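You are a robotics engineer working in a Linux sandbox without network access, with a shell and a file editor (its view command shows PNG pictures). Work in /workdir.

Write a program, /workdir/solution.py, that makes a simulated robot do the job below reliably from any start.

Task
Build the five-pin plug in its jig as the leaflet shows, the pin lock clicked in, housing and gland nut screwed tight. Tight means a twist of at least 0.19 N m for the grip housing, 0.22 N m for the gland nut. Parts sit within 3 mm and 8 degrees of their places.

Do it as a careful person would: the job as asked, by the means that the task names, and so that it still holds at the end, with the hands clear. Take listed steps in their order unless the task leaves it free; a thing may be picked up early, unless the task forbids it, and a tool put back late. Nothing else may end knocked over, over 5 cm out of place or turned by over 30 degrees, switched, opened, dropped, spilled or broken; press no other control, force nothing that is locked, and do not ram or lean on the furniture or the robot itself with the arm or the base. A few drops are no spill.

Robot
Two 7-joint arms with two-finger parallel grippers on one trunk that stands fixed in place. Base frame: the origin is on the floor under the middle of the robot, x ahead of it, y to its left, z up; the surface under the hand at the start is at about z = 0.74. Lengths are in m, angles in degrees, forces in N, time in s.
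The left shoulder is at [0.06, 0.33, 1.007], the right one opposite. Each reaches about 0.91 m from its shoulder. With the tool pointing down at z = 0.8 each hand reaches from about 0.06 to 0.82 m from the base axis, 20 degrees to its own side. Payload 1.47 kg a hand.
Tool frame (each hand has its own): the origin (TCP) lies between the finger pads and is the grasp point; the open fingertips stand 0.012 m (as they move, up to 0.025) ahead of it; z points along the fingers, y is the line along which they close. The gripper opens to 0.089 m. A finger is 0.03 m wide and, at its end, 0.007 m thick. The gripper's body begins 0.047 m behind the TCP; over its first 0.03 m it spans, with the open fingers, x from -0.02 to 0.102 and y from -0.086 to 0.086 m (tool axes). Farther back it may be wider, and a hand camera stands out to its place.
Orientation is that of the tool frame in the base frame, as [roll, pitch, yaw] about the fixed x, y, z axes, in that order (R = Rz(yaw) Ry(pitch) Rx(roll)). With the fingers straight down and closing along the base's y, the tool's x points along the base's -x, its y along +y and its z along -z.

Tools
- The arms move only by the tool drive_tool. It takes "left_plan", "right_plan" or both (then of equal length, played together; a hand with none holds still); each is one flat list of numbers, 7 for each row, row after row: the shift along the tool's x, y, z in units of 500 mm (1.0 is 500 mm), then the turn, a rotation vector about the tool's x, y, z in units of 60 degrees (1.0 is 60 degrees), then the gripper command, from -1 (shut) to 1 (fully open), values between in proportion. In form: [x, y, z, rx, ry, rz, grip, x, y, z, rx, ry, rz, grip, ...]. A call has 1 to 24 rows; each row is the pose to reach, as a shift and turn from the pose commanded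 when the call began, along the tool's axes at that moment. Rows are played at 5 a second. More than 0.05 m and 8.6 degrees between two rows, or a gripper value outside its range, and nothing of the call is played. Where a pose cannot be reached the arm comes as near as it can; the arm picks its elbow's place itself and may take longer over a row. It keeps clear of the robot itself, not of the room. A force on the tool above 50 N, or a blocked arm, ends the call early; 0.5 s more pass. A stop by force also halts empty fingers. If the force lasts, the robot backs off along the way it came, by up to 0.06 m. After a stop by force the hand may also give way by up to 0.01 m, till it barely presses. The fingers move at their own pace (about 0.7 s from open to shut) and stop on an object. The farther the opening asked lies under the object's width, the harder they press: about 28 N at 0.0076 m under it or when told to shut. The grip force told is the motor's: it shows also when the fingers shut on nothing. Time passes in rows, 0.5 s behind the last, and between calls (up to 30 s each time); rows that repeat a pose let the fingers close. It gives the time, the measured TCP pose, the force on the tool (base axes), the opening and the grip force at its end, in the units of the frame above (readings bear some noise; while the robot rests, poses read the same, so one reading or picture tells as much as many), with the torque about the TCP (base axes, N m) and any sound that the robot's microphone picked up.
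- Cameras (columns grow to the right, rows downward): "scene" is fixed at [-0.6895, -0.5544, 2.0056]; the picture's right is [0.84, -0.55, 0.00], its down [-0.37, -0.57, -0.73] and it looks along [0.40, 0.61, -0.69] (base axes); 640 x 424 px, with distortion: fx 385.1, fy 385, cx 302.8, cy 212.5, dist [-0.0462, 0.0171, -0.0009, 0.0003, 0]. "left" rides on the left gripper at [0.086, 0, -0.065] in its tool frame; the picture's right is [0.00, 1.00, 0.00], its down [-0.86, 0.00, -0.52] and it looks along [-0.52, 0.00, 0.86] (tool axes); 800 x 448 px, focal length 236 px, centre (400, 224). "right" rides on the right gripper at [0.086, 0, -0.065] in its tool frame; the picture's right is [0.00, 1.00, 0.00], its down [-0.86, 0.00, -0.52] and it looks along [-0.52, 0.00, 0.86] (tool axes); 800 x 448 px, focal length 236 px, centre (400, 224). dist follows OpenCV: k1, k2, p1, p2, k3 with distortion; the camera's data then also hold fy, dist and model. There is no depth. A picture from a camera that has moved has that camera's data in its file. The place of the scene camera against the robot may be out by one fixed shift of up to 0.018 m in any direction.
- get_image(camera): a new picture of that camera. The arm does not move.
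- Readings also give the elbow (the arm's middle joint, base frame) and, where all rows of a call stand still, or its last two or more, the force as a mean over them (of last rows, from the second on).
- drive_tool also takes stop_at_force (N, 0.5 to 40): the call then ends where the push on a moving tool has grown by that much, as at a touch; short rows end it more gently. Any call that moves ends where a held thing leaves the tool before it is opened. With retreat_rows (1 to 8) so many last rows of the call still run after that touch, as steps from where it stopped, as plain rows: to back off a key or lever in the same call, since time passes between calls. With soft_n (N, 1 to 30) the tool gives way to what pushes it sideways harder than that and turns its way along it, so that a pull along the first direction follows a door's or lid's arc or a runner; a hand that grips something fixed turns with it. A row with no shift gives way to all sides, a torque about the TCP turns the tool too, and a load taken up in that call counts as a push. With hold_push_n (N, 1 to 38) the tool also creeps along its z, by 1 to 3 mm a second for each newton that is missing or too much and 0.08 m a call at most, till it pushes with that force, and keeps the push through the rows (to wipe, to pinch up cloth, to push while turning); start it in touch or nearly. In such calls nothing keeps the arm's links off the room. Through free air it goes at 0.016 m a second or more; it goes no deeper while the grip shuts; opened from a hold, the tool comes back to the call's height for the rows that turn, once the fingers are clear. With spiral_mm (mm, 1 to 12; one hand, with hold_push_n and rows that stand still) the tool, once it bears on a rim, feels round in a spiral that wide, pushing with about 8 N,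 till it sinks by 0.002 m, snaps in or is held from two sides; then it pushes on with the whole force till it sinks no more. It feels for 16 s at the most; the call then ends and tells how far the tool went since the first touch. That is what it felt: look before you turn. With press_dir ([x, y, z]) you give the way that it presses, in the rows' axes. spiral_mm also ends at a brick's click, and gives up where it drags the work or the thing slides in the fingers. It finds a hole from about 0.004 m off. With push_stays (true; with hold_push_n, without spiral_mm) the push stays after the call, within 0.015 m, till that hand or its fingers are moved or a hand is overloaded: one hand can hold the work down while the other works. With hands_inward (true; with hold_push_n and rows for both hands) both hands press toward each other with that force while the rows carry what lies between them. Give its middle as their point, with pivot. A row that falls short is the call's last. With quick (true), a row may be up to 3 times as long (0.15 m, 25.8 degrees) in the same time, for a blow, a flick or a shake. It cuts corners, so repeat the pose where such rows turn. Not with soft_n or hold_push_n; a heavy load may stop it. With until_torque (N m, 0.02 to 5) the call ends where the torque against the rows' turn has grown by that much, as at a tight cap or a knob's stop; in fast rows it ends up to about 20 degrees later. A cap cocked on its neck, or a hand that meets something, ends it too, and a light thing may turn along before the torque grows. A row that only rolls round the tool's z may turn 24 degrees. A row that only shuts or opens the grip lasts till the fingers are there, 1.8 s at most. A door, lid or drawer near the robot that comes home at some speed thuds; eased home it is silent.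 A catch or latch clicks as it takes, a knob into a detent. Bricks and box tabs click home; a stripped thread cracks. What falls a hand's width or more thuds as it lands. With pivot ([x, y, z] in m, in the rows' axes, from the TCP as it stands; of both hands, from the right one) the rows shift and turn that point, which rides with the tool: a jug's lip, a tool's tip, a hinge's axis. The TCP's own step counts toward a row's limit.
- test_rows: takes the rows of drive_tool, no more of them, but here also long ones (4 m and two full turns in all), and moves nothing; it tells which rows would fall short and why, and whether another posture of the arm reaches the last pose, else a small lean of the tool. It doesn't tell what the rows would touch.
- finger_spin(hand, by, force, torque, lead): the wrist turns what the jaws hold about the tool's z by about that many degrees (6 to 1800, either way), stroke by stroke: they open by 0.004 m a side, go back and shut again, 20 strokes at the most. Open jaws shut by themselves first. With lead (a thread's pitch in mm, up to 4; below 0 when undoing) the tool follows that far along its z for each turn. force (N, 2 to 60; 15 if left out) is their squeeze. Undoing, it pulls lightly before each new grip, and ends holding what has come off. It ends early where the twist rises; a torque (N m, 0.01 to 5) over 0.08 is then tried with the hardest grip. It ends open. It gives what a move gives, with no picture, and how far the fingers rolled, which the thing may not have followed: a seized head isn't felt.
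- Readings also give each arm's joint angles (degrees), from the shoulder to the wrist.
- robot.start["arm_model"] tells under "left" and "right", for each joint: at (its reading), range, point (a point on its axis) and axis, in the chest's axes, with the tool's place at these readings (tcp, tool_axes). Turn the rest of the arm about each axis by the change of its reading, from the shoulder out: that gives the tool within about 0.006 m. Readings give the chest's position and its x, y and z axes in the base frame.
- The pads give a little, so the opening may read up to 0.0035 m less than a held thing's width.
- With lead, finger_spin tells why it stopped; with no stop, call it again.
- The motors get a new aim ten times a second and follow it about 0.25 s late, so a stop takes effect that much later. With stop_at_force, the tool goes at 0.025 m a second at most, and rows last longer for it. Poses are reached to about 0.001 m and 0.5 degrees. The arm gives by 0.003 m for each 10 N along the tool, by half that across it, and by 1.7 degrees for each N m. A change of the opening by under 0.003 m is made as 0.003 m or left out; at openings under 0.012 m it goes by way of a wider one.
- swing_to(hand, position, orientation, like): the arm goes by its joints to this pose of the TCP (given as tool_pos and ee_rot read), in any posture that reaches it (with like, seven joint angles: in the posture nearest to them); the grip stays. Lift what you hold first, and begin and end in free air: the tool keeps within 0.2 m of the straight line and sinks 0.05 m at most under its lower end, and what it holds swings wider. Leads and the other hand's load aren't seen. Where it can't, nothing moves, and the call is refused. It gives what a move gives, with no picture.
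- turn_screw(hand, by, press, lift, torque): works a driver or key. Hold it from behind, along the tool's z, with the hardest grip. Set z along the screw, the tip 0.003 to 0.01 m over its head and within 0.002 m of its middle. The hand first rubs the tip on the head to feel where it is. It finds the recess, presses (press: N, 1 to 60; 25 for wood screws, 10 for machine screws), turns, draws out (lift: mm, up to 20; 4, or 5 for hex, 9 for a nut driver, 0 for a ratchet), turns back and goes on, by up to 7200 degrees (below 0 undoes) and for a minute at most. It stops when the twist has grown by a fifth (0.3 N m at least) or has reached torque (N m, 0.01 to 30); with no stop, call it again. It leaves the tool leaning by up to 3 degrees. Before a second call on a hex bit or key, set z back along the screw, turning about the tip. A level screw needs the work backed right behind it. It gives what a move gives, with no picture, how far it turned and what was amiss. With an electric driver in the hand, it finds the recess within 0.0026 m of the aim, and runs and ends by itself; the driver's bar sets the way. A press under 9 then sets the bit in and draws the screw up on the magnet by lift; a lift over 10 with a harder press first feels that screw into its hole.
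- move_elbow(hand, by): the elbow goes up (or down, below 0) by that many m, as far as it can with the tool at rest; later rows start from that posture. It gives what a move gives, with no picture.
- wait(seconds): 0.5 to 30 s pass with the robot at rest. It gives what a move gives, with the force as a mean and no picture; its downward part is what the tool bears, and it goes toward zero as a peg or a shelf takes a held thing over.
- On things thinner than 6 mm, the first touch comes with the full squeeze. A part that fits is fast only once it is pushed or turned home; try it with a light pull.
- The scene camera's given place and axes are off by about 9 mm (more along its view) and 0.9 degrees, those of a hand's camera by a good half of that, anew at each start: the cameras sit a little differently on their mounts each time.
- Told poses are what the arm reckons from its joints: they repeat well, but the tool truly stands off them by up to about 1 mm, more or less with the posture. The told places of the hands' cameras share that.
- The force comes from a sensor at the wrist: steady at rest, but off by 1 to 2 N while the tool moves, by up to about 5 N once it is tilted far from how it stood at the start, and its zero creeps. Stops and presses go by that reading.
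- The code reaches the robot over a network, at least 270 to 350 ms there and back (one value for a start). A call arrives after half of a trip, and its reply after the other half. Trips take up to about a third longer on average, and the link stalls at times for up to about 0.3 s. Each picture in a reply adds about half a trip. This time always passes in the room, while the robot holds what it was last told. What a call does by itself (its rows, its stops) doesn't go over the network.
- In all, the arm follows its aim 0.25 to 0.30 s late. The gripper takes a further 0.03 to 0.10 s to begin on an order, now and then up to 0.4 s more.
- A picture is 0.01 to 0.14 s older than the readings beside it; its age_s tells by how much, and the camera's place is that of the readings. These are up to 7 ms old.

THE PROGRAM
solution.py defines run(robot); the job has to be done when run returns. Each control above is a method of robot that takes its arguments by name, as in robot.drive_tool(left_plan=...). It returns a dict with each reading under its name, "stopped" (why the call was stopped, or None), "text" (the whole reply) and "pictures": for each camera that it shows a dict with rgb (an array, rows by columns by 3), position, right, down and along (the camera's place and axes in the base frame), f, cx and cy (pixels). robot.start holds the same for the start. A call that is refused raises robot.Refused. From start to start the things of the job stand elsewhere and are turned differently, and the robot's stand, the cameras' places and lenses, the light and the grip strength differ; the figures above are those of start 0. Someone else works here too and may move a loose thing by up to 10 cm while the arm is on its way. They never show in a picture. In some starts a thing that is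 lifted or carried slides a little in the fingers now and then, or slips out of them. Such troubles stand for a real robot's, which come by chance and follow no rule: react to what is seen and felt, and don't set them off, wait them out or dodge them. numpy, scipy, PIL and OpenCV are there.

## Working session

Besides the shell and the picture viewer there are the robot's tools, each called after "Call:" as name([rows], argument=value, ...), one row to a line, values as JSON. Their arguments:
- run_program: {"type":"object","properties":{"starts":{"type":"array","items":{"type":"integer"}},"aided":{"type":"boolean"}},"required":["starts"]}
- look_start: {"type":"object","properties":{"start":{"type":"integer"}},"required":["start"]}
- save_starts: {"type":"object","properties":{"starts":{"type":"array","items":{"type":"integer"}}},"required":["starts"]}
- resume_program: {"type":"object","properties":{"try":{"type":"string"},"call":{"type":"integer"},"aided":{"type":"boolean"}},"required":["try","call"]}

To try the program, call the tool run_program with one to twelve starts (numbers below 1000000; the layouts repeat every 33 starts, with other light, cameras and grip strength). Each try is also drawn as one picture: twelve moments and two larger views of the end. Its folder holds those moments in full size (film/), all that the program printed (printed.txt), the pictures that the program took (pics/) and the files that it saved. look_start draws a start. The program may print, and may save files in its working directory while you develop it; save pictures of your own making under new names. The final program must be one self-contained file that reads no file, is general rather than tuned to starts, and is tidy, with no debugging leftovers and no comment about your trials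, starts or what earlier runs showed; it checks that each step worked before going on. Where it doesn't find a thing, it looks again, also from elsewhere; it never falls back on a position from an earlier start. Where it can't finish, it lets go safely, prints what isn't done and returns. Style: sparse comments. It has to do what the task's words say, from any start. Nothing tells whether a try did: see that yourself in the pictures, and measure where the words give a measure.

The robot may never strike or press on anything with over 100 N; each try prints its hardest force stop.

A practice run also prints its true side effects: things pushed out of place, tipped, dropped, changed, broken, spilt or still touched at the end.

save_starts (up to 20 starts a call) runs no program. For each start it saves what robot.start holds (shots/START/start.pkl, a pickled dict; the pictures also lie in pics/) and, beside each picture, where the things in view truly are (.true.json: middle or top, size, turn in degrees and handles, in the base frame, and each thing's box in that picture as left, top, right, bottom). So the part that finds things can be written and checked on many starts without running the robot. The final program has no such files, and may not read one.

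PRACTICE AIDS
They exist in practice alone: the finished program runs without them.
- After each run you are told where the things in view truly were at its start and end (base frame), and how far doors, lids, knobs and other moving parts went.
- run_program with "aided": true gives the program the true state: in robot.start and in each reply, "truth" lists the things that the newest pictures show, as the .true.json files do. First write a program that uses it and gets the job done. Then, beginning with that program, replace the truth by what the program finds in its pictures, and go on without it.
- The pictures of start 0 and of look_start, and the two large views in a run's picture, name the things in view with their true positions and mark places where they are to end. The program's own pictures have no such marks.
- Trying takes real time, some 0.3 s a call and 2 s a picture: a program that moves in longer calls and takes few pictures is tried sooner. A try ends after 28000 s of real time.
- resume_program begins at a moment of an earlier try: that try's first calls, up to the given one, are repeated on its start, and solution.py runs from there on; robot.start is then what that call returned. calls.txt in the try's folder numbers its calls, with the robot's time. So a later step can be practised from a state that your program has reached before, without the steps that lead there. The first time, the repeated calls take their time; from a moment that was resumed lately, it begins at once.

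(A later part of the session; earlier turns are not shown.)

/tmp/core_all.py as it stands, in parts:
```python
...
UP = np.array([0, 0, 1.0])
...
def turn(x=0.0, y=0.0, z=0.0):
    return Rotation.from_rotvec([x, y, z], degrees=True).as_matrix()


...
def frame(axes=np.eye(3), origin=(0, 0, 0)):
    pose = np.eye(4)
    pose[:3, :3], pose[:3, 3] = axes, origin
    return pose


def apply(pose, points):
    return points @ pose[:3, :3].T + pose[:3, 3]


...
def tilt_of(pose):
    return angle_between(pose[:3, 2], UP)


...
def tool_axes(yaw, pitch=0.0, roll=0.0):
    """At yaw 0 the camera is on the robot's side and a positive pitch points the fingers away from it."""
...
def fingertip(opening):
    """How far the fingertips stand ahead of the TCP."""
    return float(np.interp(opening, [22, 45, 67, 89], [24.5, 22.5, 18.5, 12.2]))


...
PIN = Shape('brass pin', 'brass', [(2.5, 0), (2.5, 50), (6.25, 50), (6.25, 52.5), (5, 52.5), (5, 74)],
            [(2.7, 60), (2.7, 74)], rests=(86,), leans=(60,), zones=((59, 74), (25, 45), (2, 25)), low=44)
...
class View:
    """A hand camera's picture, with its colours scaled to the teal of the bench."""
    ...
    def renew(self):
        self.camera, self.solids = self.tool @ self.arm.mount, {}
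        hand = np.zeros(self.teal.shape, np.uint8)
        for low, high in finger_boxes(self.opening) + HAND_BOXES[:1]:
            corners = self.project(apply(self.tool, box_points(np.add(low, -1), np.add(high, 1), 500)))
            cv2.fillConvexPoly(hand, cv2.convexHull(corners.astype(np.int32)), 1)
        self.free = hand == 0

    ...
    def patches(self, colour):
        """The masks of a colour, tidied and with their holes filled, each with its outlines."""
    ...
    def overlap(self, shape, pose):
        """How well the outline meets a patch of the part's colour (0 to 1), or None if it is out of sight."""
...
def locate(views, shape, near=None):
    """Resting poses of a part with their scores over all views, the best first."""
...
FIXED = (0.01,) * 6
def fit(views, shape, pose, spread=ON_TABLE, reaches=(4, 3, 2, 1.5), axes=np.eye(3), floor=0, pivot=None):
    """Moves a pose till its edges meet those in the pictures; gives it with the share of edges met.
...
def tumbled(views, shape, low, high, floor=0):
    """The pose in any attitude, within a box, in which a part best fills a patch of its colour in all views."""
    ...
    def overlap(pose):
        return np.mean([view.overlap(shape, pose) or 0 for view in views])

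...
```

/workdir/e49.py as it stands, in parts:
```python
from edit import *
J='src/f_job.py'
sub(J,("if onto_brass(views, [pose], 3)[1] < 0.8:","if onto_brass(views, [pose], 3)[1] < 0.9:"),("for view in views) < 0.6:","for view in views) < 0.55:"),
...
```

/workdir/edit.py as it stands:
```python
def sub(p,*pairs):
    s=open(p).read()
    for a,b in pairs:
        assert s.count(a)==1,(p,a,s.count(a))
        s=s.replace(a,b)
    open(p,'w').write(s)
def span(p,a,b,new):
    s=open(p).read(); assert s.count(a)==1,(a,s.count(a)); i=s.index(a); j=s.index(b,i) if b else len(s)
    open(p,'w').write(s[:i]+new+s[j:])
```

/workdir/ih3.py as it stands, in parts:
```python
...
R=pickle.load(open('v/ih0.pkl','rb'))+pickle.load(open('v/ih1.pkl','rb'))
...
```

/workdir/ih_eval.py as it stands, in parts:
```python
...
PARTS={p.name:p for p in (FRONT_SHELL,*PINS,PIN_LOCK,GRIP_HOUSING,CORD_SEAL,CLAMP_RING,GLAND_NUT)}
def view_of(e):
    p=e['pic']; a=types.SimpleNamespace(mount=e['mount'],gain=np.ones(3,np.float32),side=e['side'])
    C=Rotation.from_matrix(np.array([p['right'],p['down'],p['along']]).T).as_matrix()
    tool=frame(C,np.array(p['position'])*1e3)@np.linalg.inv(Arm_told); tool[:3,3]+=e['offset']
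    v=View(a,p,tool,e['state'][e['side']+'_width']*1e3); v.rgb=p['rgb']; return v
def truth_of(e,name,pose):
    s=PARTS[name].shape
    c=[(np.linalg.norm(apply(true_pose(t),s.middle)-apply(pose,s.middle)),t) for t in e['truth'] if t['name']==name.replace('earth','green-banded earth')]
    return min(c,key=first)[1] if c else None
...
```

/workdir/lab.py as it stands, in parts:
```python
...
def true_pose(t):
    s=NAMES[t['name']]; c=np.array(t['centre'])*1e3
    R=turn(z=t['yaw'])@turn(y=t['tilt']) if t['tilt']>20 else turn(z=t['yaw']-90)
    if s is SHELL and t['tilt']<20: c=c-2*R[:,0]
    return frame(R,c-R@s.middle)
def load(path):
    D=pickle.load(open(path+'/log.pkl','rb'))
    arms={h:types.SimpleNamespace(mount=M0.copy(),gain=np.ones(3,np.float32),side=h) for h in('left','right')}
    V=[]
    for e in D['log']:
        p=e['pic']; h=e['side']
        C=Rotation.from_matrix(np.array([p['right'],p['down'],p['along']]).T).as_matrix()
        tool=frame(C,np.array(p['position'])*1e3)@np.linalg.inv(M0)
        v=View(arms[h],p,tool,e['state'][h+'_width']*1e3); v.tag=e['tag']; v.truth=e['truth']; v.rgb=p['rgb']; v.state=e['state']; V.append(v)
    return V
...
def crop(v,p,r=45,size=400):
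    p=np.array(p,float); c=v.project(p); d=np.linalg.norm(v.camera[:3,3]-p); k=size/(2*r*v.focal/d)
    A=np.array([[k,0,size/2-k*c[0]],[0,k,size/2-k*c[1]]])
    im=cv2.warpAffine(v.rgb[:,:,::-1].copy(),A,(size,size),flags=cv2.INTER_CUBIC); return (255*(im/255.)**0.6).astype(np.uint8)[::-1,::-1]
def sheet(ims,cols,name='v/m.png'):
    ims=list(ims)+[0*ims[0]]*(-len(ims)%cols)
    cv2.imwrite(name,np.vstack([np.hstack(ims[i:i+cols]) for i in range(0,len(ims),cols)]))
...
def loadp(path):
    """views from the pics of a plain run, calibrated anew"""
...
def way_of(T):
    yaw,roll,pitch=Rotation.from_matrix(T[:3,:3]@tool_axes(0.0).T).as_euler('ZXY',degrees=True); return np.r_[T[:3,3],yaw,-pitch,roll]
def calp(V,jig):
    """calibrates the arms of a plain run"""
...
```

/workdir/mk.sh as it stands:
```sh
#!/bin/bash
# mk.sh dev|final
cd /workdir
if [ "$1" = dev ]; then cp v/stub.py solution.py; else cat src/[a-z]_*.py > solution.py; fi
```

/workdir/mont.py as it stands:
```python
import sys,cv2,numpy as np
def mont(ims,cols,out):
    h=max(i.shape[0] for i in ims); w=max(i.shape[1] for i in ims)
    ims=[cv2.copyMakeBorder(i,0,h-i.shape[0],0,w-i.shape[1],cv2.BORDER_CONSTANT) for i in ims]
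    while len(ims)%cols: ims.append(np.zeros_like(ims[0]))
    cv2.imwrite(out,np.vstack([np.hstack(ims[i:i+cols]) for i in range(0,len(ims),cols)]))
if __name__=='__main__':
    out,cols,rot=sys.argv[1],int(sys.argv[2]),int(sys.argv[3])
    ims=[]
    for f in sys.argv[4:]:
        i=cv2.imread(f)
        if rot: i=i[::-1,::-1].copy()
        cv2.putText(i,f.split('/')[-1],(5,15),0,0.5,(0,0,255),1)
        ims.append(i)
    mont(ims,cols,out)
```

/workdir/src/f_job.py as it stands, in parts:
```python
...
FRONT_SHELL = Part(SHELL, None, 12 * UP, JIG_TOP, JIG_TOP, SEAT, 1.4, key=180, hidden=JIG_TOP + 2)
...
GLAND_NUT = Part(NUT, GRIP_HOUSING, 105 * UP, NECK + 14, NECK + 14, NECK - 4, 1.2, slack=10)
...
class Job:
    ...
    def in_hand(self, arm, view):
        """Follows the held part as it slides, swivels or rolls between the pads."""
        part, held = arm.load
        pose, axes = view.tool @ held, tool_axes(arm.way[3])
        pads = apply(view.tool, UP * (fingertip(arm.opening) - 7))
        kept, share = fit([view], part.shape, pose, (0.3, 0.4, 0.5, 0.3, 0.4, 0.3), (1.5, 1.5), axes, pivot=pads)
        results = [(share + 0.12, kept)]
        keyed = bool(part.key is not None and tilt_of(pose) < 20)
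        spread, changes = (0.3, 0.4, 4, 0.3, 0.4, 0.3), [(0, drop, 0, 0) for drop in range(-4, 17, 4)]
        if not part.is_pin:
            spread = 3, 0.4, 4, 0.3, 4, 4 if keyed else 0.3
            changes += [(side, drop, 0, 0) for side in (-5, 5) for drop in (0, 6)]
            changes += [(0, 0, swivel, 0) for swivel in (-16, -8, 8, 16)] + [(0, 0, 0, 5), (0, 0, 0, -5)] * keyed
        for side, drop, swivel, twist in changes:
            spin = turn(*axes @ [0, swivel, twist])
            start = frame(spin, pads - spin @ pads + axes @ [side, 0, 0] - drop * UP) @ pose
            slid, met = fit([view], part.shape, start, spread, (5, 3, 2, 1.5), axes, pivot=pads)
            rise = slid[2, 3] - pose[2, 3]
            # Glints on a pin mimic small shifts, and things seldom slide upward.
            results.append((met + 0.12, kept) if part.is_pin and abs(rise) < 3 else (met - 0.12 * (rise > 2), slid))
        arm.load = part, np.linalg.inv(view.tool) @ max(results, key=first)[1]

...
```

```bash
cd /workdir && cat > ih2.py <<'E'
from ih_eval import *
import collections
def hyps(view,part,pose,way,opening):
    axes=tool_axes(way[3]); pads=apply(view.tool,UP*(fingertip(opening)-7))
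    kept,share=fit([view],part.shape,pose,(0.3,0.4,0.5,0.3,0.4,0.3),(1.5,1.5),axes,pivot=pads)
    keyed=bool(part.key is not None and tilt_of(pose)<20)
    out=[('kept',share,kept)]
    spread=(3,0.4,4,0.3,4,4 if keyed else 0.3)
    def go(kind,changes,reaches):
        for side,drop,swivel,twist in changes:
            spin=turn(*axes@[0,swivel,twist]); start=frame(spin,pads-spin@pads+axes@[side,0,0]-drop*UP)@pose
            p,m=fit([view],part.shape,start,spread,reaches,axes,pivot=pads); out.append((kind,m,p))
    ch=[(0,d,0,0) for d in range(-4,17,4)]+[(s,d,0,0) for s in(-5,5) for d in (0,6)]+[(0,0,s,0) for s in(-16,-8,8,16)]+[(0,0,0,5),(0,0,0,-5)]*keyed
    go('now',ch,(5,3,2,1.5)); go('far',ch,(10,6,3,2,1.5))
    go('grid',[(s,d,w,0) for s in(-4,0,4) for d in(-3,3,9) for w in(-16,-8,8,16)],(7,4,2,1.5))
    return out
if __name__=='__main__':
  half=int(sys.argv[1]); rng=np.random.default_rng(half); R=[]; cnt=collections.Counter()
  for k,(run,i,name,pose,share,e) in enumerate(D):
    if k%2!=half: continue
    t=truth_of(e,name,pose); part=PARTS[name]; s=part.shape
    if t is None or part.is_pin: continue
    if np.linalg.norm(apply(true_pose(t),s.middle)-apply(pose,s.middle))>1.8 or min(abs(t['tilt']-tilt_of(pose)),abs(180-t['tilt']-tilt_of(pose)))>2.5: continue
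    cnt[name]+=1
    if cnt[name]>18: continue
    v=view_of(e); way=way_of(v.tool); axes=tool_axes(way[3]); pads=apply(v.tool,UP*(fingertip(v.opening)-7))
    for kind in('none','down','side','swivel','all'):
        side=rng.choice([-1,1])*rng.uniform(2.5,6)*(kind in('side','all')); drop=rng.uniform(4,10)*(kind=='down')+rng.uniform(-3,6)*(kind=='all'); sw=rng.choice([-1,1])*rng.uniform(5,18)*(kind in('swivel','all'))
        spin=turn(*axes@[0,sw,0]); bel=frame(spin,pads-spin@pads+axes@[side,0,0]+drop*UP)@pose
        R.append((k,name,kind,pose,bel,axes,hyps(v,part,bel,way,v.opening)))
  pickle.dump(R,open(f'v/ih{half}.pkl','wb'))
E
export OMP_NUM_THREADS=1 OPENBLAS_NUM_THREADS=1; time (python3 ih2.py 0 & python3 ih2.py 1; wait)
sed -i "s/^rules=.*/rules={'now':{'now':0},'far':{'far':0},'both':{'now':0,'far':0},'grid':{'now':0,'grid':-0.05},'fargrid':{'far':0,'grid':-0.05}}/; s/T\[name,\"none\",\"old\"\]/T[name,\"none\",\"now\"]/" ih3.py; python3 ih3.py
```

```text
clamp ring    n20 none  0  0  0  0  0 | down  0  0  0  0  0 | side  2  2  2  2  2 | swivel  0  0  0  0  0 | all  7  0  0  0  0
cord seal     n36 none  4  6  4  4  6 | down  9 10  9  9  8 | side 17 14 15 16 13 | swivel  9 12 12 10 11 | all 23 18 19 21 17
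front shell   n36 none  0  0  0  0  0 | down  1  0  0  1  0 | side  0  1  1  0  1 | swivel  1  0  0  1  0 | all 27 14 14  1  1
gland nut     n19 none  0  0  0  0  0 | down  0  0  0  0  0 | side  0  0  0  0  0 | swivel  0  0  0  0  0 | all  7  3  3  0  0
grip housing  n36 none  1  1  1  1  1 | down 10 11  9 10 11 | side  4  5  5  4  5 | swivel  2  6  6  4  6 | all 16 13 13  5  6
pin lock      n36 none  0  0  0  0  0 | down  0  0  0  1  0 | side  0  0  0  0  0 | swivel  1  0  1  1  0 | all  8  7  5  1  2
['now', 'far', 'both', 'grid', 'fargrid']
real	5m7.111s
user	9m57.824s
sys	0m1.279s
```

```bash
cd /workdir && cat > t1.py <<'E'
from edit import *
span('src/f_job.py','        keyed = bool(part.key','        arm.load = part, np.linalg.inv(view.tool) @ max(results',
"""        spread, reaches = (0.3, 0.4, 4, 0.3, 0.4, 0.3), (5, 3, 2, 1.5)
        changes = [(0, drop, 0, 0) for drop in range(-4, 17, 4)]
        if not part.is_pin:
            keyed = part.key is not None and tilt_of(pose) < 20
            spread, reaches = (3, 0.4, 4, 0.3, 4, 4 if keyed else 0.3), (6, 4, 2, 1.5)
            changes += itertools.product((-4, 0, 4), (-3, 3, 9), (-16, -8, 0, 8, 16), [0])
            changes += [(0, 0, 0, 5), (0, 0, 0, -5)] if keyed else []
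        for side, drop, swivel, twist in changes:
            spin = turn(*axes @ [0, swivel, twist])
            start = frame(spin, pads - spin @ pads + axes @ [side, 0, 0] - drop * UP) @ pose
            slid, met = fit([view], part.shape, start, spread, reaches, axes, pivot=pads)
            rise = slid[2, 3] - pose[2, 3]
            # Glints on a pin mimic small shifts, and things seldom swivel or slide upward.
            doubt = 0.05 * bool(swivel) + 0.12 * (rise > 2)
            results.append((met + 0.12, kept) if part.is_pin and abs(rise) < 3 else (met - doubt, slid))
""")
E
python3 t1.py; grep -n "def in_hand" -A 26 src/f_job.py; cat > t1.py <<'E'
from lab import *
def test(run,jig,part,ns,pitch,mid,at,opening):
    V=loadp(run); calp(V,jig)
    for fresh in (False,True):
      for k,n in enumerate(ns):
        v=V[n]; v.opening=opening; v.renew()
        if fresh or k==0:
            A=tool_axes(0,pitch).T; load=part,frame(A,np.array(mid)-A@(at*UP))
        arm=types.SimpleNamespace(load=load,way=way_of(v.tool),opening=opening); t=time.time()
        Job.in_hand(None,arm,v); load=arm.load; h=load[1]
        print(run,n,'held',apply(h,at*UP),'axis %.1f'%np.degrees(np.arctan2(-h[0,2],-h[2,2])),'%.1fs'%(time.time()-t))
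test('runs/050_start201',(630,-100,740),GLAND_NUT,(534,559,586),-15,(-1.1,0,11.8),16,41)
test('runs/050_start202',(630,-50,740),FRONT_SHELL,(88,116,164,211),5,(-1,0,11),41,62)
E
python3 t1.py
```

```text
361:    def in_hand(self, arm, view):
362-        """Follows the held part as it slides, swivels or rolls between the pads."""
363-        part, held = arm.load
364-        pose, axes = view.tool @ held, tool_axes(arm.way[3])
365-        pads = apply(view.tool, UP * (fingertip(arm.opening) - 7))
366-        kept, share = fit([view], part.shape, pose, (0.3, 0.4, 0.5, 0.3, 0.4, 0.3), (1.5, 1.5), axes, pivot=pads)
367-        results = [(share + 0.12, kept)]
368-        spread, reaches = (0.3, 0.4, 4, 0.3, 0.4, 0.3), (5, 3, 2, 1.5)
369-        changes = [(0, drop, 0, 0) for drop in range(-4, 17, 4)]
370-        if not part.is_pin:
371-            keyed = part.key is not None and tilt_of(pose) < 20
372-            spread, reaches = (3, 0.4, 4, 0.3, 4, 4 if keyed else 0.3), (6, 4, 2, 1.5)
373-            changes += itertools.product((-4, 0, 4), (-3, 3, 9), (-16, -8, 0, 8, 16), [0])
374-            changes += [(0, 0, 0, 5), (0, 0, 0, -5)] if keyed else []
375-        for side, drop, swivel, twist in changes:
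376-            spin = turn(*axes @ [0, swivel, twist])
377-            start = frame(spin, pads - spin @ pads + axes @ [side, 0, 0] - drop * UP) @ pose
378-            slid, met = fit([view], part.shape, start, spread, reaches, axes, pivot=pads)
379-            rise = slid[2, 3] - pose[2, 3]
380-            # Glints on a pin mimic small shifts, and things seldom swivel or slide upward.
381-            doubt = 0.05 * bool(swivel) + 0.12 * (rise > 2)
382-            results.append((met + 0.12, kept) if part.is_pin and abs(rise) < 3 else (met - doubt, slid))
383-        arm.load = part, np.linalg.inv(view.tool) @ max(results, key=first)[1]
384-
385-    def put_down(self, arm, goals):
386-        part, shape = arm.load[0], arm.load[0].shape
387-        for goal in goals:
left 11 [ 629.17 -100.89  739.48] [ 1.32 -0.8  -9.9 ]
right 10 [ 629.82 -100.19  739.61] [  4.72   2.58 -15.45]
runs/050_start201 534 held [-5.4  -0.36  9.39] axis -14.6 0.3s
runs/050_start201 559 held [-8.47 -0.51  7.32] axis 3.6 0.4s
runs/050_start201 586 held [-8.49 -0.49  7.33] axis 3.6 0.3s
runs/050_start201 534 held [-5.4  -0.36  9.39] axis -14.6 0.3s
runs/050_start201 559 held [-8.38 -0.48  7.27] axis 3.7 0.4s
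runs/050_start201 586 held [-9.62 -0.38 22.44] axis -25.5 0.4s
left 10 [629.24 -49.85 739.39] [1.81 9.69 2.51]
right 10 [629.96 -49.04 739.76] [ 2.86 -1.21 -9.  ]
runs/050_start202 88 held [-4.73  0.26 11.51] axis 5.0 0.6s
runs/050_start202 116 held [-4.68  0.35 11.46] axis 5.9 0.6s
runs/050_start202 164 held [-4.7   0.29 11.19] axis 7.7 0.6s
runs/050_start202 211 held [-5.45  0.22 11.71] axis 12.0 0.6s
runs/050_start202 88 held [-4.73  0.26 11.51] axis 5.0 0.6s
runs/050_start202 116 held [-4.62  0.31 11.36] axis 6.4 0.6s
runs/050_start202 164 held [-4.66  0.26 11.15] axis 7.7 0.6s
runs/050_start202 211 held [-5.46  0.22 11.71] axis 12.0 0.6s
```

```bash
cd /workdir && python3 - <<'E'
from edit import *
sub('src/f_job.py',("""            rise = slid[2, 3] - pose[2, 3]
            # Glints on a pin mimic small shifts, and things seldom swivel or slide upward.
            doubt = 0.05 * bool(swivel) + 0.12 * (rise > 2)
""","""            rise = slid[2, 3] - pose[2, 3]
            # Things seldom swivel or slide upward, and glints on a pin mimic small shifts.
            doubt = 0.05 * bool(swivel) + 0.12 * (rise > 2)
"""))
E
./mk.sh final && cp solution.py v/cand3.py && python3 -c "import solution" && awk 'length>120' solution.py
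```

```text
(no output)
```

Call:
run_program(starts=[210,211,212,213,214,215,216,217,218,219,220,221])

```text
start 210: the program ran to its end; ended at 1129 s after 458 calls; force stops 0; side effects: none; picture: runs/056_start210/film.png
truly, at the start (base frame, m): front shell middle [0.533, 0.228, 0.774], turned -144.0 degrees; brass pin middle [0.7, 0.27, 0.783], turned -90.0 degrees; brass pin middle [0.7, 0.24, 0.783], turned -90.0 degrees; green-banded earth pin middle [0.7, 0.21, 0.785], turned -90.0 degrees; brass pin middle [0.7, 0.18, 0.783], turned -90.0 degrees; brass pin middle [0.7, 0.15, 0.783], turned -90.0 degrees; cord seal middle [0.543, -0.248, 0.75], turned -62.0 degrees; clamp ring middle [0.583, -0.386, 0.747], turned -119.0 degrees; pin lock middle [0.47, -0.195, 0.76], turned 18.0 degrees; grip housing middle [0.698, -0.324, 0.766], turned 23.0 degrees; gland nut middle [0.56, -0.132, 0.756], turned -116.0 degrees
truly, at the end (base frame, m): front shell middle [0.628, 0.0, 0.786], turned -89.0 degrees; brass pin middle [0.642, -0.008, 0.797], turned -84.0 degrees; cord seal middle [0.63, 0.0, 0.908], turned -64.0 degrees; pin lock middle [0.63, 0.0, 0.833], turned -89.0 degrees; grip housing middle [0.63, 0.0, 0.855], turned 84.0 degrees; gland nut middle [0.63, 0.0, 0.909], turned -131.0 degrees; scrap tray middle [0.64, -0.68, 0.755], turned -90.0 degrees
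While putting in the earth pin: the earth pin slipped out of the fingers

start 211: the program ran to its end; ended at 1041 s after 413 calls; force stops 0; side effects: none; picture: runs/056_start211/film.png
truly, at the start (base frame, m): front shell middle [0.471, -0.012, 0.774], turned -32.0 degrees; brass pin middle [0.7, 0.22, 0.783], turned -90.0 degrees; brass pin middle [0.7, 0.19, 0.783], turned -90.0 degrees; green-banded earth pin middle [0.7, 0.16, 0.785], turned -90.0 degrees; brass pin middle [0.7, 0.13, 0.783], turned -90.0 degrees; brass pin middle [0.7, 0.1, 0.783], turned -90.0 degrees; cord seal middle [0.769, 0.052, 0.75], turned 55.0 degrees; clamp ring middle [0.741, -0.426, 0.747], turned -77.0 degrees; pin lock middle [0.586, 0.156, 0.76], turned 162.0 degrees; grip housing middle [0.738, -0.277, 0.766], turned 3.0 degrees; gland nut middle [0.594, -0.227, 0.756], turned -28.0 degrees
truly, at the end (base frame, m): front shell middle [0.628, -0.05, 0.786], turned -88.0 degrees; cord seal middle [0.63, -0.049, 0.908], turned 44.0 degrees; pin lock middle [0.63, -0.05, 0.833], turned -88.0 degrees; grip housing middle [0.63, -0.05, 0.855], turned 97.0 degrees; gland nut middle [0.63, -0.05, 0.909], turned -32.0 degrees; two-way adapter middle [0.568, 0.821, 0.749], turned 10.0 degrees; scrap tray middle [0.64, -0.73, 0.755], turned -90.0 degrees

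start 212: the program ran to its end; ended at 991 s after 395 calls; force stops 0; side effects: none; picture: runs/056_start212/film.png
truly, at the start (base frame, m): front shell middle [0.811, 0.292, 0.774], turned 47.0 degrees; brass pin middle [0.7, 0.27, 0.783], turned -90.0 degrees; brass pin middle [0.7, 0.24, 0.783], turned -90.0 degrees; green-banded earth pin middle [0.7, 0.21, 0.785], turned -90.0 degrees; brass pin middle [0.7, 0.18, 0.783], turned -90.0 degrees; brass pin middle [0.7, 0.15, 0.783], turned -90.0 degrees; cord seal middle [0.613, -0.273, 0.75], turned -94.0 degrees; clamp ring middle [0.755, -0.301, 0.747], turned -172.0 degrees; pin lock middle [0.485, -0.082, 0.76], turned -64.0 degrees; grip housing middle [0.739, -0.169, 0.766], turned 108.0 degrees; gland nut middle [0.591, -0.209, 0.756], turned -18.0 degrees; scrap tray middle [0.64, -0.68, 0.755], turned -90.0 degrees; wheel guard middle [0.63, -0.94, 0.864], turned -90.0 degrees; new wheel middle [0.63, -0.94, 0.801], turned -90.0 degrees
truly, at the end (base frame, m): front shell middle [0.628, -0.001, 0.786], turned -90.0 degrees; brass pin middle [0.625, 0.014, 0.797], turned -82.0 degrees; brass pin middle [0.642, 0.009, 0.797], turned -91.0 degrees; green-banded earth pin middle [0.615, -0.001, 0.794], turned -40.0 degrees; brass pin middle [0.642, -0.009, 0.797], turned -75.0 degrees; brass pin middle [0.625, -0.015, 0.797], turned -52.0 degrees; cord seal middle [0.63, 0.0, 0.908], turned -26.0 degrees; pin lock middle [0.63, -0.001, 0.833], turned -91.0 degrees; grip housing middle [0.63, -0.001, 0.855], turned -91.0 degrees; gland nut middle [0.63, -0.001, 0.909], turned -14.0 degrees; scrap tray middle [0.64, -0.68, 0.755], turned -90.0 degrees

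start 213: the program ran to its end; ended at 981 s after 398 calls; force stops 0; side effects: none; picture: runs/056_start213/film.png
truly, at the start (base frame, m): front shell middle [0.523, 0.015, 0.774], turned -103.0 degrees; brass pin middle [0.75, 0.27, 0.783], turned -90.0 degrees; brass pin middle [0.75, 0.24, 0.783], turned -90.0 degrees; green-banded earth pin middle [0.75, 0.21, 0.785], turned -90.0 degrees; brass pin middle [0.75, 0.18, 0.783], turned -90.0 degrees; brass pin middle [0.75, 0.15, 0.783], turned -90.0 degrees; cord seal middle [0.682, 0.109, 0.75], turned -45.0 degrees; clamp ring middle [0.629, -0.091, 0.747], turned -14.0 degrees; pin lock middle [0.606, -0.242, 0.76], turned -114.0 degrees; grip housing middle [0.78, 0.047, 0.766], turned 71.0 degrees; gland nut middle [0.696, -0.348, 0.756], turned -172.0 degrees; two-way adapter middle [0.618, 0.871, 0.749], turned 10.0 degrees; brown mailer right inner wall middle [0.533, 1.006, 0.741], turned to 0.0 degrees (shut 90.0, open 0.0)
truly, at the end (base frame, m): front shell middle [0.678, 0.0, 0.786], turned -89.0 degrees; cord seal middle [0.68, 0.0, 0.908], turned -150.0 degrees; clamp ring middle [0.68, 0.0, 0.914], turned -42.0 degrees; grip housing middle [0.68, 0.0, 0.855], turned -113.0 degrees; gland nut middle [0.68, 0.0, 0.909], turned -157.0 degrees
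truly, parts that move: brown mailer right inner wall turns from 90 (shut) to 0 (open) degrees: 0 at the start, 0 to 0 on the way, 0 at the end

start 214: the program ran to its end; ended at 1266 s after 548 calls; force stops 0; side effects: none; picture: runs/056_start214/film.png
truly, at the start (base frame, m): front shell middle [0.516, 0.105, 0.774], turned 129.0 degrees; brass pin middle [0.7, 0.27, 0.783], turned -90.0 degrees; brass pin middle [0.7, 0.24, 0.783], turned -90.0 degrees; green-banded earth pin middle [0.7, 0.21, 0.785], turned -90.0 degrees; brass pin middle [0.7, 0.18, 0.783], turned -90.0 degrees; brass pin middle [0.7, 0.15, 0.783], turned -90.0 degrees; cord seal middle [0.5, -0.121, 0.75], turned 175.0 degrees; clamp ring middle [0.558, -0.022, 0.747], turned -74.0 degrees; pin lock middle [0.732, -0.041, 0.76], turned 143.0 degrees; grip housing middle [0.598, -0.175, 0.766], turned 120.0 degrees; gland nut middle [0.504, -0.18, 0.756], turned -160.0 degrees; two-way adapter middle [0.568, 0.871, 0.749], turned 10.0 degrees
truly, at the end (base frame, m): front shell middle [0.628, 0.0, 0.786], turned -89.0 degrees; clamp ring middle [0.63, 0.0, 0.914], turned -46.0 degrees; grip housing middle [0.63, 0.0, 0.855], turned -79.0 degrees; gland nut middle [0.63, 0.0, 0.909], turned -155.0 degrees
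While putting in the brass pin: the brass pin slipped out of the fingers
While putting in the brass pin: the brass pin slipped out of the fingers

start 215: the program ran to its end; ended at 913 s after 415 calls; force stops 0; side effects: none; picture: runs/056_start215/film.png
truly, at the start (base frame, m): front shell middle [0.535, 0.274, 0.774], turned -95.0 degrees; brass pin middle [0.7, 0.32, 0.783], turned -90.0 degrees; brass pin middle [0.7, 0.29, 0.783], turned -90.0 degrees; green-banded earth pin middle [0.7, 0.26, 0.785], turned -90.0 degrees; brass pin middle [0.7, 0.23, 0.783], turned -90.0 degrees; brass pin middle [0.7, 0.2, 0.783], turned -90.0 degrees; cord seal middle [0.568, -0.073, 0.75], turned 145.0 degrees; clamp ring middle [0.594, -0.305, 0.747], turned 132.0 degrees; pin lock middle [0.465, -0.052, 0.76], turned -152.0 degrees; grip housing middle [0.642, -0.199, 0.766], turned 49.0 degrees; gland nut middle [0.726, 0.028, 0.756], turned 3.0 degrees
truly, at the end (base frame, m): front shell middle [0.628, 0.05, 0.786], turned -88.0 degrees; cord seal middle [0.63, 0.05, 0.908], turned 147.0 degrees; grip housing middle [0.63, 0.05, 0.855], turned -53.0 degrees; gland nut middle [0.63, 0.05, 0.909], turned -4.0 degrees; scrap tray middle [0.64, -0.63, 0.755], turned -90.0 degrees

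start 216: the program ran to its end; ended at 1301 s after 580 calls; force stops 0; side effects: none; picture: runs/056_start216/film.png
truly, at the start (base frame, m): front shell middle [0.539, 0.251, 0.774], turned -130.0 degrees; brass pin middle [0.7, 0.37, 0.783], turned -90.0 degrees; brass pin middle [0.7, 0.34, 0.783], turned -90.0 degrees; green-banded earth pin middle [0.7, 0.31, 0.785], turned -90.0 degrees; brass pin middle [0.7, 0.28, 0.783], turned -90.0 degrees; brass pin middle [0.7, 0.25, 0.783], turned -90.0 degrees; cord seal middle [0.466, -0.137, 0.75], turned -51.0 degrees; clamp ring middle [0.528, 0.005, 0.747], turned 70.0 degrees; pin lock middle [0.643, 0.23, 0.76], turned -117.0 degrees; grip housing middle [0.645, -0.074, 0.766], turned -107.0 degrees; gland nut middle [0.552, -0.31, 0.756], turned -162.0 degrees
truly, at the end (base frame, m): front shell middle [0.628, 0.1, 0.786], turned -90.0 degrees; cord seal middle [0.63, 0.1, 0.908], turned -32.0 degrees; grip housing middle [0.63, 0.1, 0.855], turned 129.0 degrees; gland nut middle [0.63, 0.1, 0.909], turned 135.0 degrees; scrap tray middle [0.64, -0.58, 0.755], turned -90.0 degrees
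While putting in the brass pin: the brass pin slipped out of the fingers
While putting in the brass pin: the brass pin was not gripped
While putting in the brass pin: the brass pin was not gripped

start 217: the program ran to its end; ended at 959 s after 401 calls; force stops 0; side effects: none; picture: runs/056_start217/film.png
truly, at the start (base frame, m): front shell middle [0.6, 0.139, 0.774], turned -104.0 degrees; brass pin middle [0.7, 0.27, 0.783], turned -90.0 degrees; brass pin middle [0.7, 0.24, 0.783], turned -90.0 degrees; green-banded earth pin middle [0.7, 0.21, 0.785], turned -90.0 degrees; brass pin middle [0.7, 0.18, 0.783], turned -90.0 degrees; brass pin middle [0.7, 0.15, 0.783], turned -90.0 degrees; cord seal middle [0.502, -0.055, 0.75], turned 177.0 degrees; clamp ring middle [0.409, -0.321, 0.747], turned 45.0 degrees; pin lock middle [0.485, -0.253, 0.76], turned -16.0 degrees; grip housing middle [0.666, -0.25, 0.766], turned 166.0 degrees; gland nut middle [0.643, -0.126, 0.756], turned 18.0 degrees
truly, at the end (base frame, m): front shell middle [0.628, 0.0, 0.786], turned -88.0 degrees; cord seal middle [0.63, 0.001, 0.908], turned -170.0 degrees; clamp ring middle [0.63, 0.0, 0.914], turned 45.0 degrees; grip housing middle [0.63, 0.0, 0.855], turned -76.0 degrees; gland nut middle [0.63, 0.0, 0.909], turned -19.0 degrees; scrap tray middle [0.64, -0.68, 0.755], turned -90.0 degrees

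start 218: the program ran to its end; ended at 1328 s after 550 calls; force stops 0; side effects: none; picture: runs/056_start218/film.png
truly, at the start (base frame, m): front shell middle [0.534, 0.125, 0.774], turned 163.0 degrees; brass pin middle [0.7, 0.27, 0.783], turned -90.0 degrees; brass pin middle [0.7, 0.24, 0.783], turned -90.0 degrees; green-banded earth pin middle [0.7, 0.21, 0.785], turned -90.0 degrees; brass pin middle [0.7, 0.18, 0.783], turned -90.0 degrees; brass pin middle [0.7, 0.15, 0.783], turned -90.0 degrees; cord seal middle [0.414, -0.231, 0.75], turned -57.0 degrees; clamp ring middle [0.494, -0.016, 0.747], turned -160.0 degrees; pin lock middle [0.591, -0.123, 0.76], turned 155.0 degrees; grip housing middle [0.718, -0.242, 0.766], turned -76.0 degrees; gland nut middle [0.593, -0.247, 0.756], turned -95.0 degrees
truly, at the end (base frame, m): front shell middle [0.628, 0.0, 0.786], turned -91.0 degrees; clamp ring middle [0.63, 0.0, 0.914], turned -168.0 degrees; grip housing middle [0.63, 0.0, 0.855], turned 111.0 degrees; gland nut middle [0.63, 0.0, 0.909], turned 5.0 degrees; scrap tray middle [0.64, -0.68, 0.755], turned -90.0 degrees
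While putting in the grip housing: the grip housing slipped out of the fingers
While putting in the cord seal: the cord seal was not gripped
While putting in the gland nut: the gland nut slipped out of the fingers

start 219: the program ran to its end; ended at 1216 s after 527 calls; force stops 0; side effects: none; picture: runs/056_start219/film.png
truly, at the start (base frame, m): front shell middle [0.651, 0.274, 0.774], turned 142.0 degrees; brass pin middle [0.7, 0.17, 0.783], turned -90.0 degrees; brass pin middle [0.7, 0.14, 0.783], turned -90.0 degrees; green-banded earth pin middle [0.7, 0.11, 0.785], turned -90.0 degrees; brass pin middle [0.7, 0.08, 0.783], turned -90.0 degrees; brass pin middle [0.7, 0.05, 0.783], turned -90.0 degrees; cord seal middle [0.521, -0.304, 0.75], turned -64.0 degrees; clamp ring middle [0.575, -0.329, 0.747], turned 86.0 degrees; pin lock middle [0.699, -0.318, 0.76], turned -72.0 degrees; grip housing middle [0.516, -0.191, 0.766], turned 101.0 degrees; gland nut middle [0.449, -0.032, 0.756], turned -179.0 degrees
truly, at the end (base frame, m): front shell middle [0.628, -0.1, 0.786], turned -90.0 degrees; cord seal middle [0.63, -0.1, 0.908], turned -46.0 degrees; clamp ring middle [0.63, -0.1, 0.914], turned 104.0 degrees; grip housing middle [0.63, -0.1, 0.855], turned -80.0 degrees; gland nut middle [0.63, -0.1, 0.909], turned 162.0 degrees; two-way adapter middle [0.568, 0.771, 0.749], turned 10.0 degrees
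While putting in the front shell: the front shell slipped out of the fingers
While putting in the front shell: the front shell slipped out of the fingers
While putting in the gland nut: the gland nut slipped out of the fingers

start 220: the program ran to its end; ended at 972 s after 402 calls; force stops 0; side effects: none; picture: runs/056_start220/film.png
truly, at the start (base frame, m): front shell middle [0.511, 0.121, 0.774], turned -116.0 degrees; brass pin middle [0.7, 0.27, 0.783], turned -90.0 degrees; brass pin middle [0.7, 0.24, 0.783], turned -90.0 degrees; green-banded earth pin middle [0.7, 0.21, 0.785], turned -90.0 degrees; brass pin middle [0.7, 0.18, 0.783], turned -90.0 degrees; brass pin middle [0.7, 0.15, 0.783], turned -90.0 degrees; cord seal middle [0.508, -0.077, 0.75], turned 30.0 degrees; clamp ring middle [0.658, -0.177, 0.747], turned 25.0 degrees; pin lock middle [0.559, -0.312, 0.76], turned 165.0 degrees; grip housing middle [0.827, -0.325, 0.766], turned 139.0 degrees; gland nut middle [0.489, -0.184, 0.756], turned -126.0 degrees
truly, at the end (base frame, m): front shell middle [0.628, 0.0, 0.786], turned -89.0 degrees; clamp ring middle [0.629, -0.001, 0.914], turned 44.0 degrees; grip housing middle [0.63, 0.0, 0.855], turned -78.0 degrees; gland nut middle [0.63, 0.0, 0.909], turned -138.0 degrees; scrap tray middle [0.64, -0.68, 0.755], turned -90.0 degrees

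start 221: the program ran to its end; ended at 1048 s after 418 calls; force stops 0; side effects: none; picture: runs/056_start221/film.png
truly, at the start (base frame, m): front shell middle [0.599, 0.213, 0.774], turned 102.0 degrees; brass pin middle [0.7, 0.27, 0.783], turned -90.0 degrees; brass pin middle [0.7, 0.24, 0.783], turned -90.0 degrees; green-banded earth pin middle [0.7, 0.21, 0.785], turned -90.0 degrees; brass pin middle [0.7, 0.18, 0.783], turned -90.0 degrees; brass pin middle [0.7, 0.15, 0.783], turned -90.0 degrees; cord seal middle [0.387, -0.064, 0.75], turned -16.0 degrees; clamp ring middle [0.66, -0.318, 0.747], turned 35.0 degrees; pin lock middle [0.753, 0.008, 0.76], turned -100.0 degrees; grip housing middle [0.649, -0.205, 0.766], turned -155.0 degrees; gland nut middle [0.737, -0.107, 0.756], turned 64.0 degrees
truly, at the end (base frame, m): front shell middle [0.628, 0.0, 0.786], turned -88.0 degrees; cord seal middle [0.63, 0.0, 0.908], turned -13.0 degrees; grip housing middle [0.63, 0.0, 0.855], turned -161.0 degrees; gland nut middle [0.63, 0.0, 0.909], turned 62.0 degrees
```

```bash
cd /workdir && cat > verify.py <<'E'
"""last look at the pins, the seal and the ring of each run"""
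from lab import *
import re,os
from PIL import Image
ims=[]
for run in sorted(glob.glob(f'runs/{sys.argv[1]}_*')):
    P=[]
    for f in sorted(glob.glob(run+'/pics/*t.json')):
        if f.split('/')[-1][:3]=='000': continue
        p=json.load(open(f)); C=Rotation.from_matrix(np.array([p['right'],p['down'],p['along']]).T).as_matrix()
        T=frame(C,np.array(p['position'])*1e3)@np.linalg.inv(Arm_told); P.append((f,p,T,apply(T,np.array([8,0,75.]))))
    jig=np.round(P[-1][3]/10)*10
    def last(z,tol):
        c=[r for r in P if np.hypot(*(r[3]-jig)[:2])<9 and abs(r[3][2]-z)<tol]
        return c
    for c,z,r in ((last(829,2.2),825,42),(last(916,2.5),912,28)):
        c=c[-1] if z<900 else ([x for x in c if x[0]<P[-3][0]] or c)[-1]
        f,p,T,_=c; p['rgb']=np.array(Image.open(f[:-4]+'png').convert('RGB'))
        v=View(types.SimpleNamespace(mount=Arm_told,gain=np.ones(3,np.float32)),p,T,70); v.rgb=p['rgb']
        im=crop(v,np.r_[jig[:2],z],r=r,size=190).copy(); cv2.putText(im,run[-3:],(3,15),0,0.5,(0,0,0),1); ims.append(im)
sheet(ims,8)
E
python3 verify.py 056
```

```text
Traceback (most recent call last):
  File "/workdir/verify.py", line 17, in <module>
    c=c[-1] if z<900 else ([x for x in c if x[0]<P[-3][0]] or c)[-1]
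      ~^^^^
IndexError: list index out of range
```

View /workdir/v/m.png

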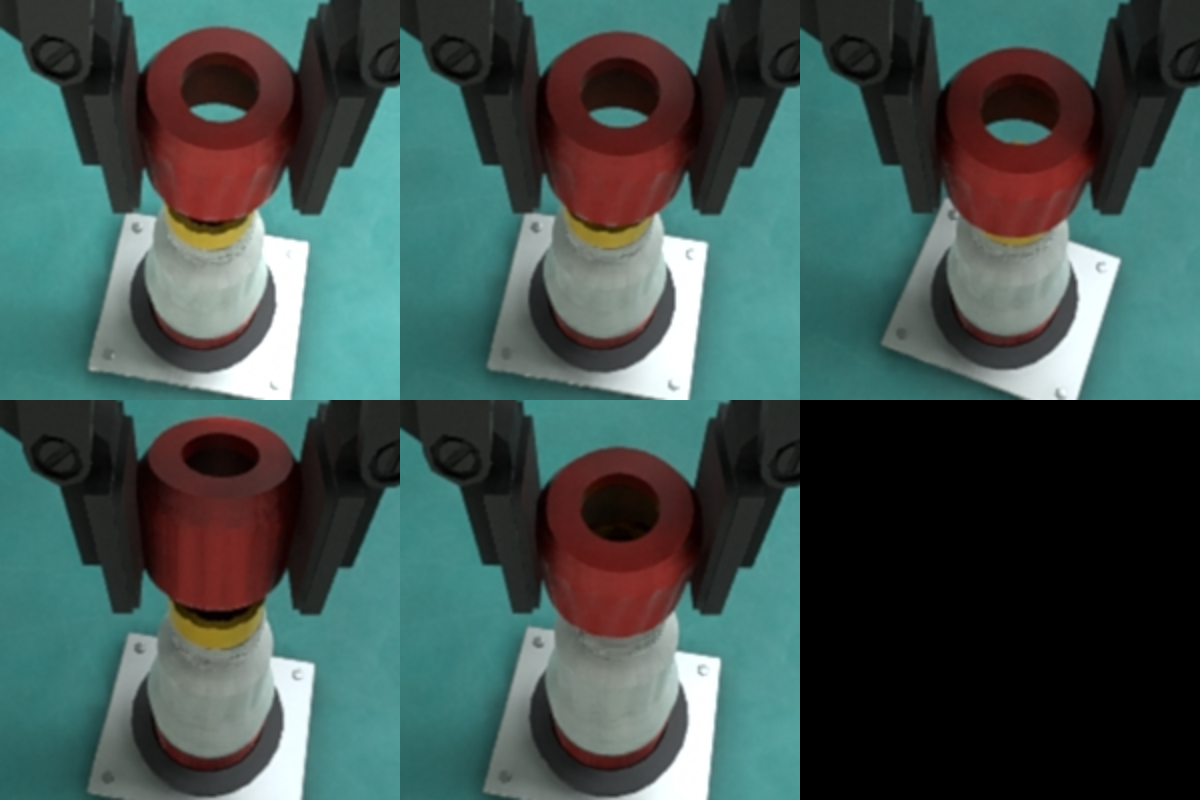

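```bash
cd /workdir && python3 - <<'E'
from edit import *
sub('verify.py',("<9 and abs","<20 and abs"),("(last(829,2.2),825,42),(last(916,2.5),912,28)","(last(847,3),830,42),(last(914.5,2.2),912,28)"),
("c=c[-1] if z<900 else ([x for x in c if x[0]<P[-3][0]] or c)[-1]","c=c[-1] if z<900 else ([x for x in c if x[0]<P[-5][0]] or c)[-1]"))
E
python3 verify.py 056
```

```text
(no output)
```

View /workdir/v/m.png

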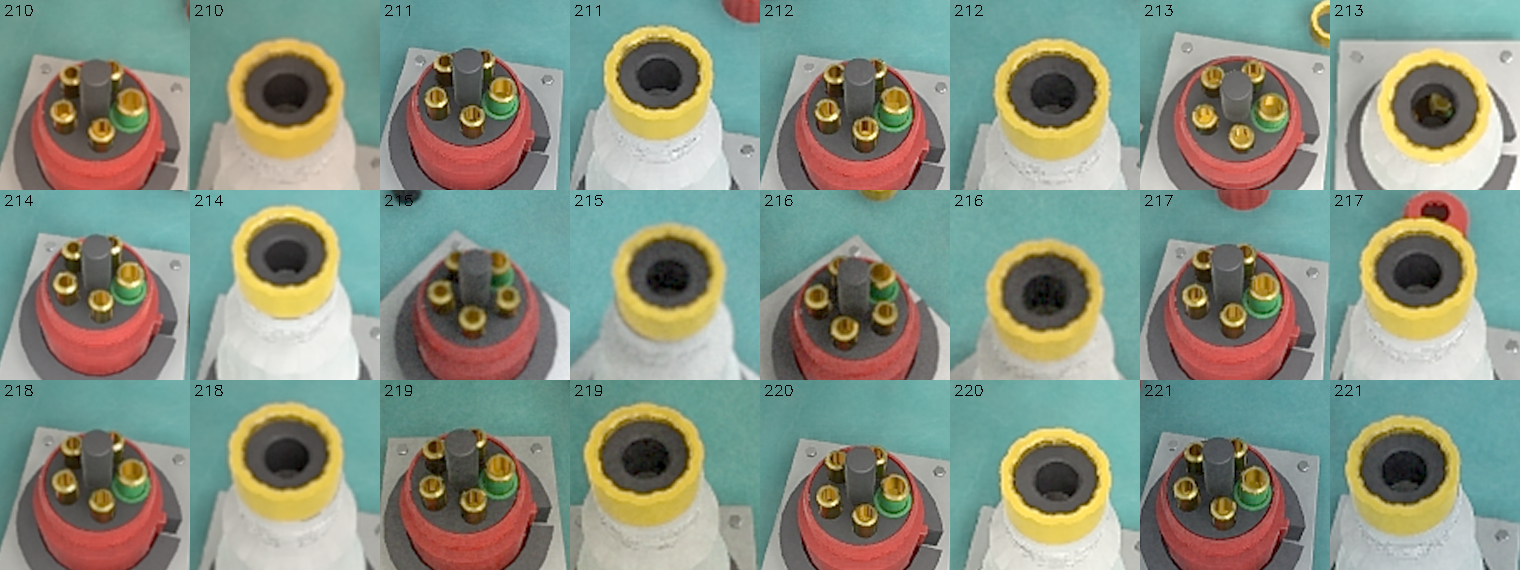

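```bash
cd /workdir && cat > picks.py <<'E'
"""low pictures of a plain run, with the way"""
from lab import *
run=sys.argv[1]; V=loadp('runs/'+run); lo,hi=int(sys.argv[2]),int(sys.argv[3]); zmax=float(sys.argv[4]); ims=[]
for n in sorted(V):
    v=V[n]; w=way_of(v.tool)
    if lo<=n<=hi and w[2]<zmax:
        print(n,np.round(w).astype(int).tolist(),end='; ')
        im=cv2.resize(v.rgb[::-1,::-1,::-1][70:390,240:560],(250,250)); cv2.putText(im,str(n),(3,15),0,0.5,(0,255,255),1); ims.append(im)
if len(sys.argv)>5: sheet(ims,6)
E
python3 picks.py 056_start218 330 520 850; echo; echo; python3 picks.py 056_start216 130 520 850
```

```text
348 [653, -372, 814, -83, -55, 0]; 355 [519, -354, 835, -80, 45, 0]; 407 [414, -231, 822, 120, 0, 0]; 447 [381, -291, 822, 120, 0, 0]; 471 [496, -25, 849, -70, 0, 0]; 475 [494, -17, 812, -140, 0, 0]; 502 [593, -248, 811, -170, 0, 0]; 

193 [772, 202, 818, 130, -10, 0]; 195 [765, 190, 818, 170, -10, 0]; 197 [764, 161, 813, -130, -20, 0]; 204 [799, 173, 842, 150, -30, 0]; 252 [773, 201, 818, 130, -10, 0]; 255 [766, 189, 818, 170, -10, 0]; 257 [765, 160, 813, -130, -20, 0]; 263 [799, 173, 843, 150, -30, 0]; 311 [773, 203, 817, 130, -10, 0]; 313 [765, 190, 818, 170, -10, 0]; 315 [765, 162, 812, -130, -20, 0]; 318 [749, 199, 847, -170, -10, 0]; 321 [758, 182, 841, -160, -10, 0]; 325 [783, 189, 815, 128, -20, 0]; 332 [579, 340, 809, 71, -20, 0]; 340 [561, 311, 847, 180, 0, 0]; 344 [563, 297, 812, -110, -60, 0]; 447 [618, 298, 834, 140, 0, 0]; 484 [638, -90, 816, -107, -45, 0]; 492 [474, 127, 835, -50, 54, 0]; 
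```

```bash
cd /workdir && cat > t1.py <<'E'
from lab import *
ims=[]
for run,ns in (('056_start218',(402,404,407,441,443,447)),('056_start216',(193,197,200,204,263,325))):
    V=loadp('runs/'+run); print([n for n in V if ns[0]-12<n<ns[-1]+3])
    for n in ns:
        n=min(V,key=lambda k:abs(k-n)); v=V[n]
        im=cv2.resize(v.rgb[::-1,::-1,::-1][70:390,240:560],(260,260)); cv2.putText(im,str(n),(3,15),0,0.5,(0,255,255),1); ims.append(im)
sheet(ims,6)
E
python3 t1.py
```

```text
[396, 398, 403, 407, 416, 418, 421, 424, 427, 429, 431, 435, 437, 439, 441, 444, 447]
[182, 184, 186, 188, 193, 195, 197, 201, 204, 212, 214, 217, 221, 223, 226, 229, 232, 234, 236, 240, 242, 245, 247, 252, 255, 257, 260, 263, 271, 273, 276, 280, 282, 285, 288, 290, 293, 295, 300, 302, 304, 306, 311, 313, 315, 318, 321, 325]
```

View /workdir/v/m.png

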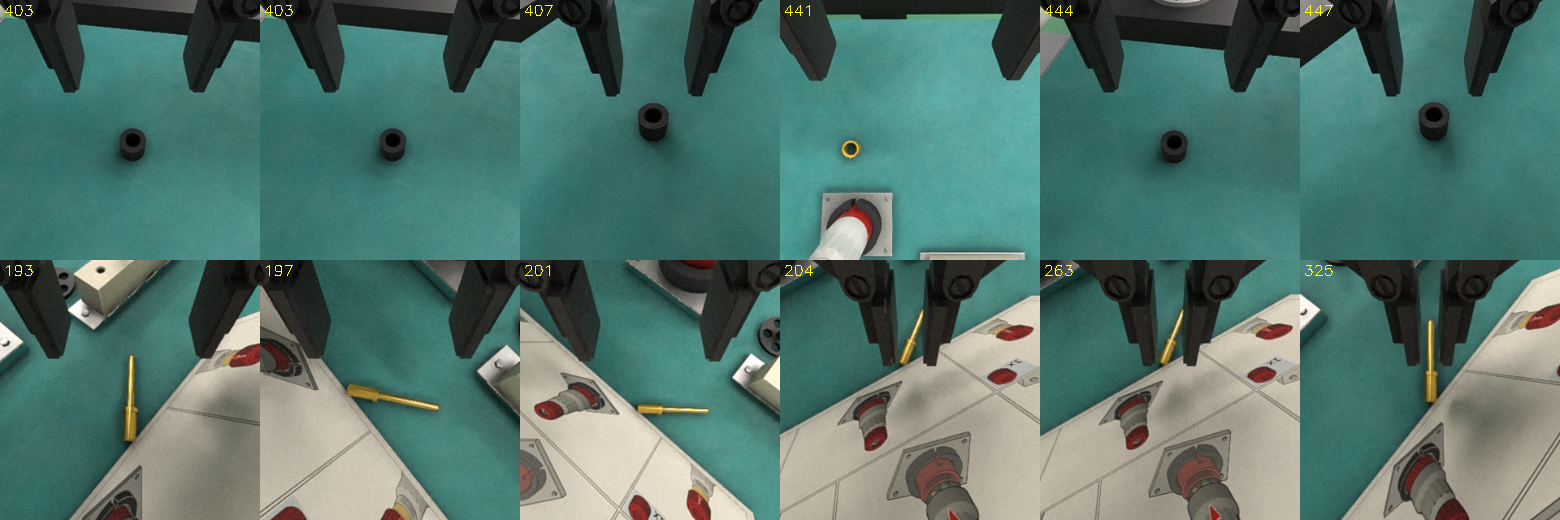

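```bash
cd /workdir && cat > t1.py <<'E'
from lab import *
V=loadp('runs/056_start216'); calp(V,(630,100,740))
def sc(views,p): return round(fit(views,PIN,p,FIXED,(1.5,))[1],2),[round(v.overlap(PIN,p) or 0,2) for v in views]
for ns in ((193,195,197),(252,255,257),(311,313,315)):
    views=[V[n] for n in ns]
    r=locate(views,PIN,np.array([785,188,740]))[0][1]; r,s=fit(views,PIN,r); mid=apply(r,PIN.skin).mean(0)
    print('rest',apply(r,PIN.middle),round(tilt_of(r)),sc(views,r))
    c=mid+8*UP; p=tumbled(views,PIN,c-(40,40,12),c+(40,40,12))
    print('tumb',apply(p,PIN.middle),round(tilt_of(p)),sc(views,p))
ims=[]
for v in views:
    im=v.rgb[:,:,::-1].copy(); im[v.patches('brass')[0][0]]=(255,0,255); ims.append(im[::-1,::-1][60:400,200:600])
sheet(ims,3)
E
python3 t1.py
```

```text
left 10 [629.52  99.77 739.68] [-0.4   5.47  6.02]
right 10 [628.47 100.87 739.49] [-0.73  3.71  4.53]
rest [783.94 188.6  744.94] 85 (np.float64(0.6), [np.float64(0.9), np.float64(0.85), np.float64(0.83)])
tumb [792.8  176.01 746.09] 16 (np.float64(0.47), [np.float64(0.55), np.float64(0.47), np.float64(0.72)])
rest [783.8  188.85 744.55] 85 (np.float64(0.65), [np.float64(0.9), np.float64(0.85), np.float64(0.88)])
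tumb [794.23 175.09 740.22] 19 (np.float64(0.55), [np.float64(0.49), np.float64(0.57), np.float64(0.66)])
rest [783.61 188.6  744.44] 85 (np.float64(0.62), [np.float64(0.88), np.float64(0.87), np.float64(0.91)])
tumb [794.21 174.64 739.97] 18 (np.float64(0.55), [np.float64(0.48), np.float64(0.57), np.float64(0.67)])
```

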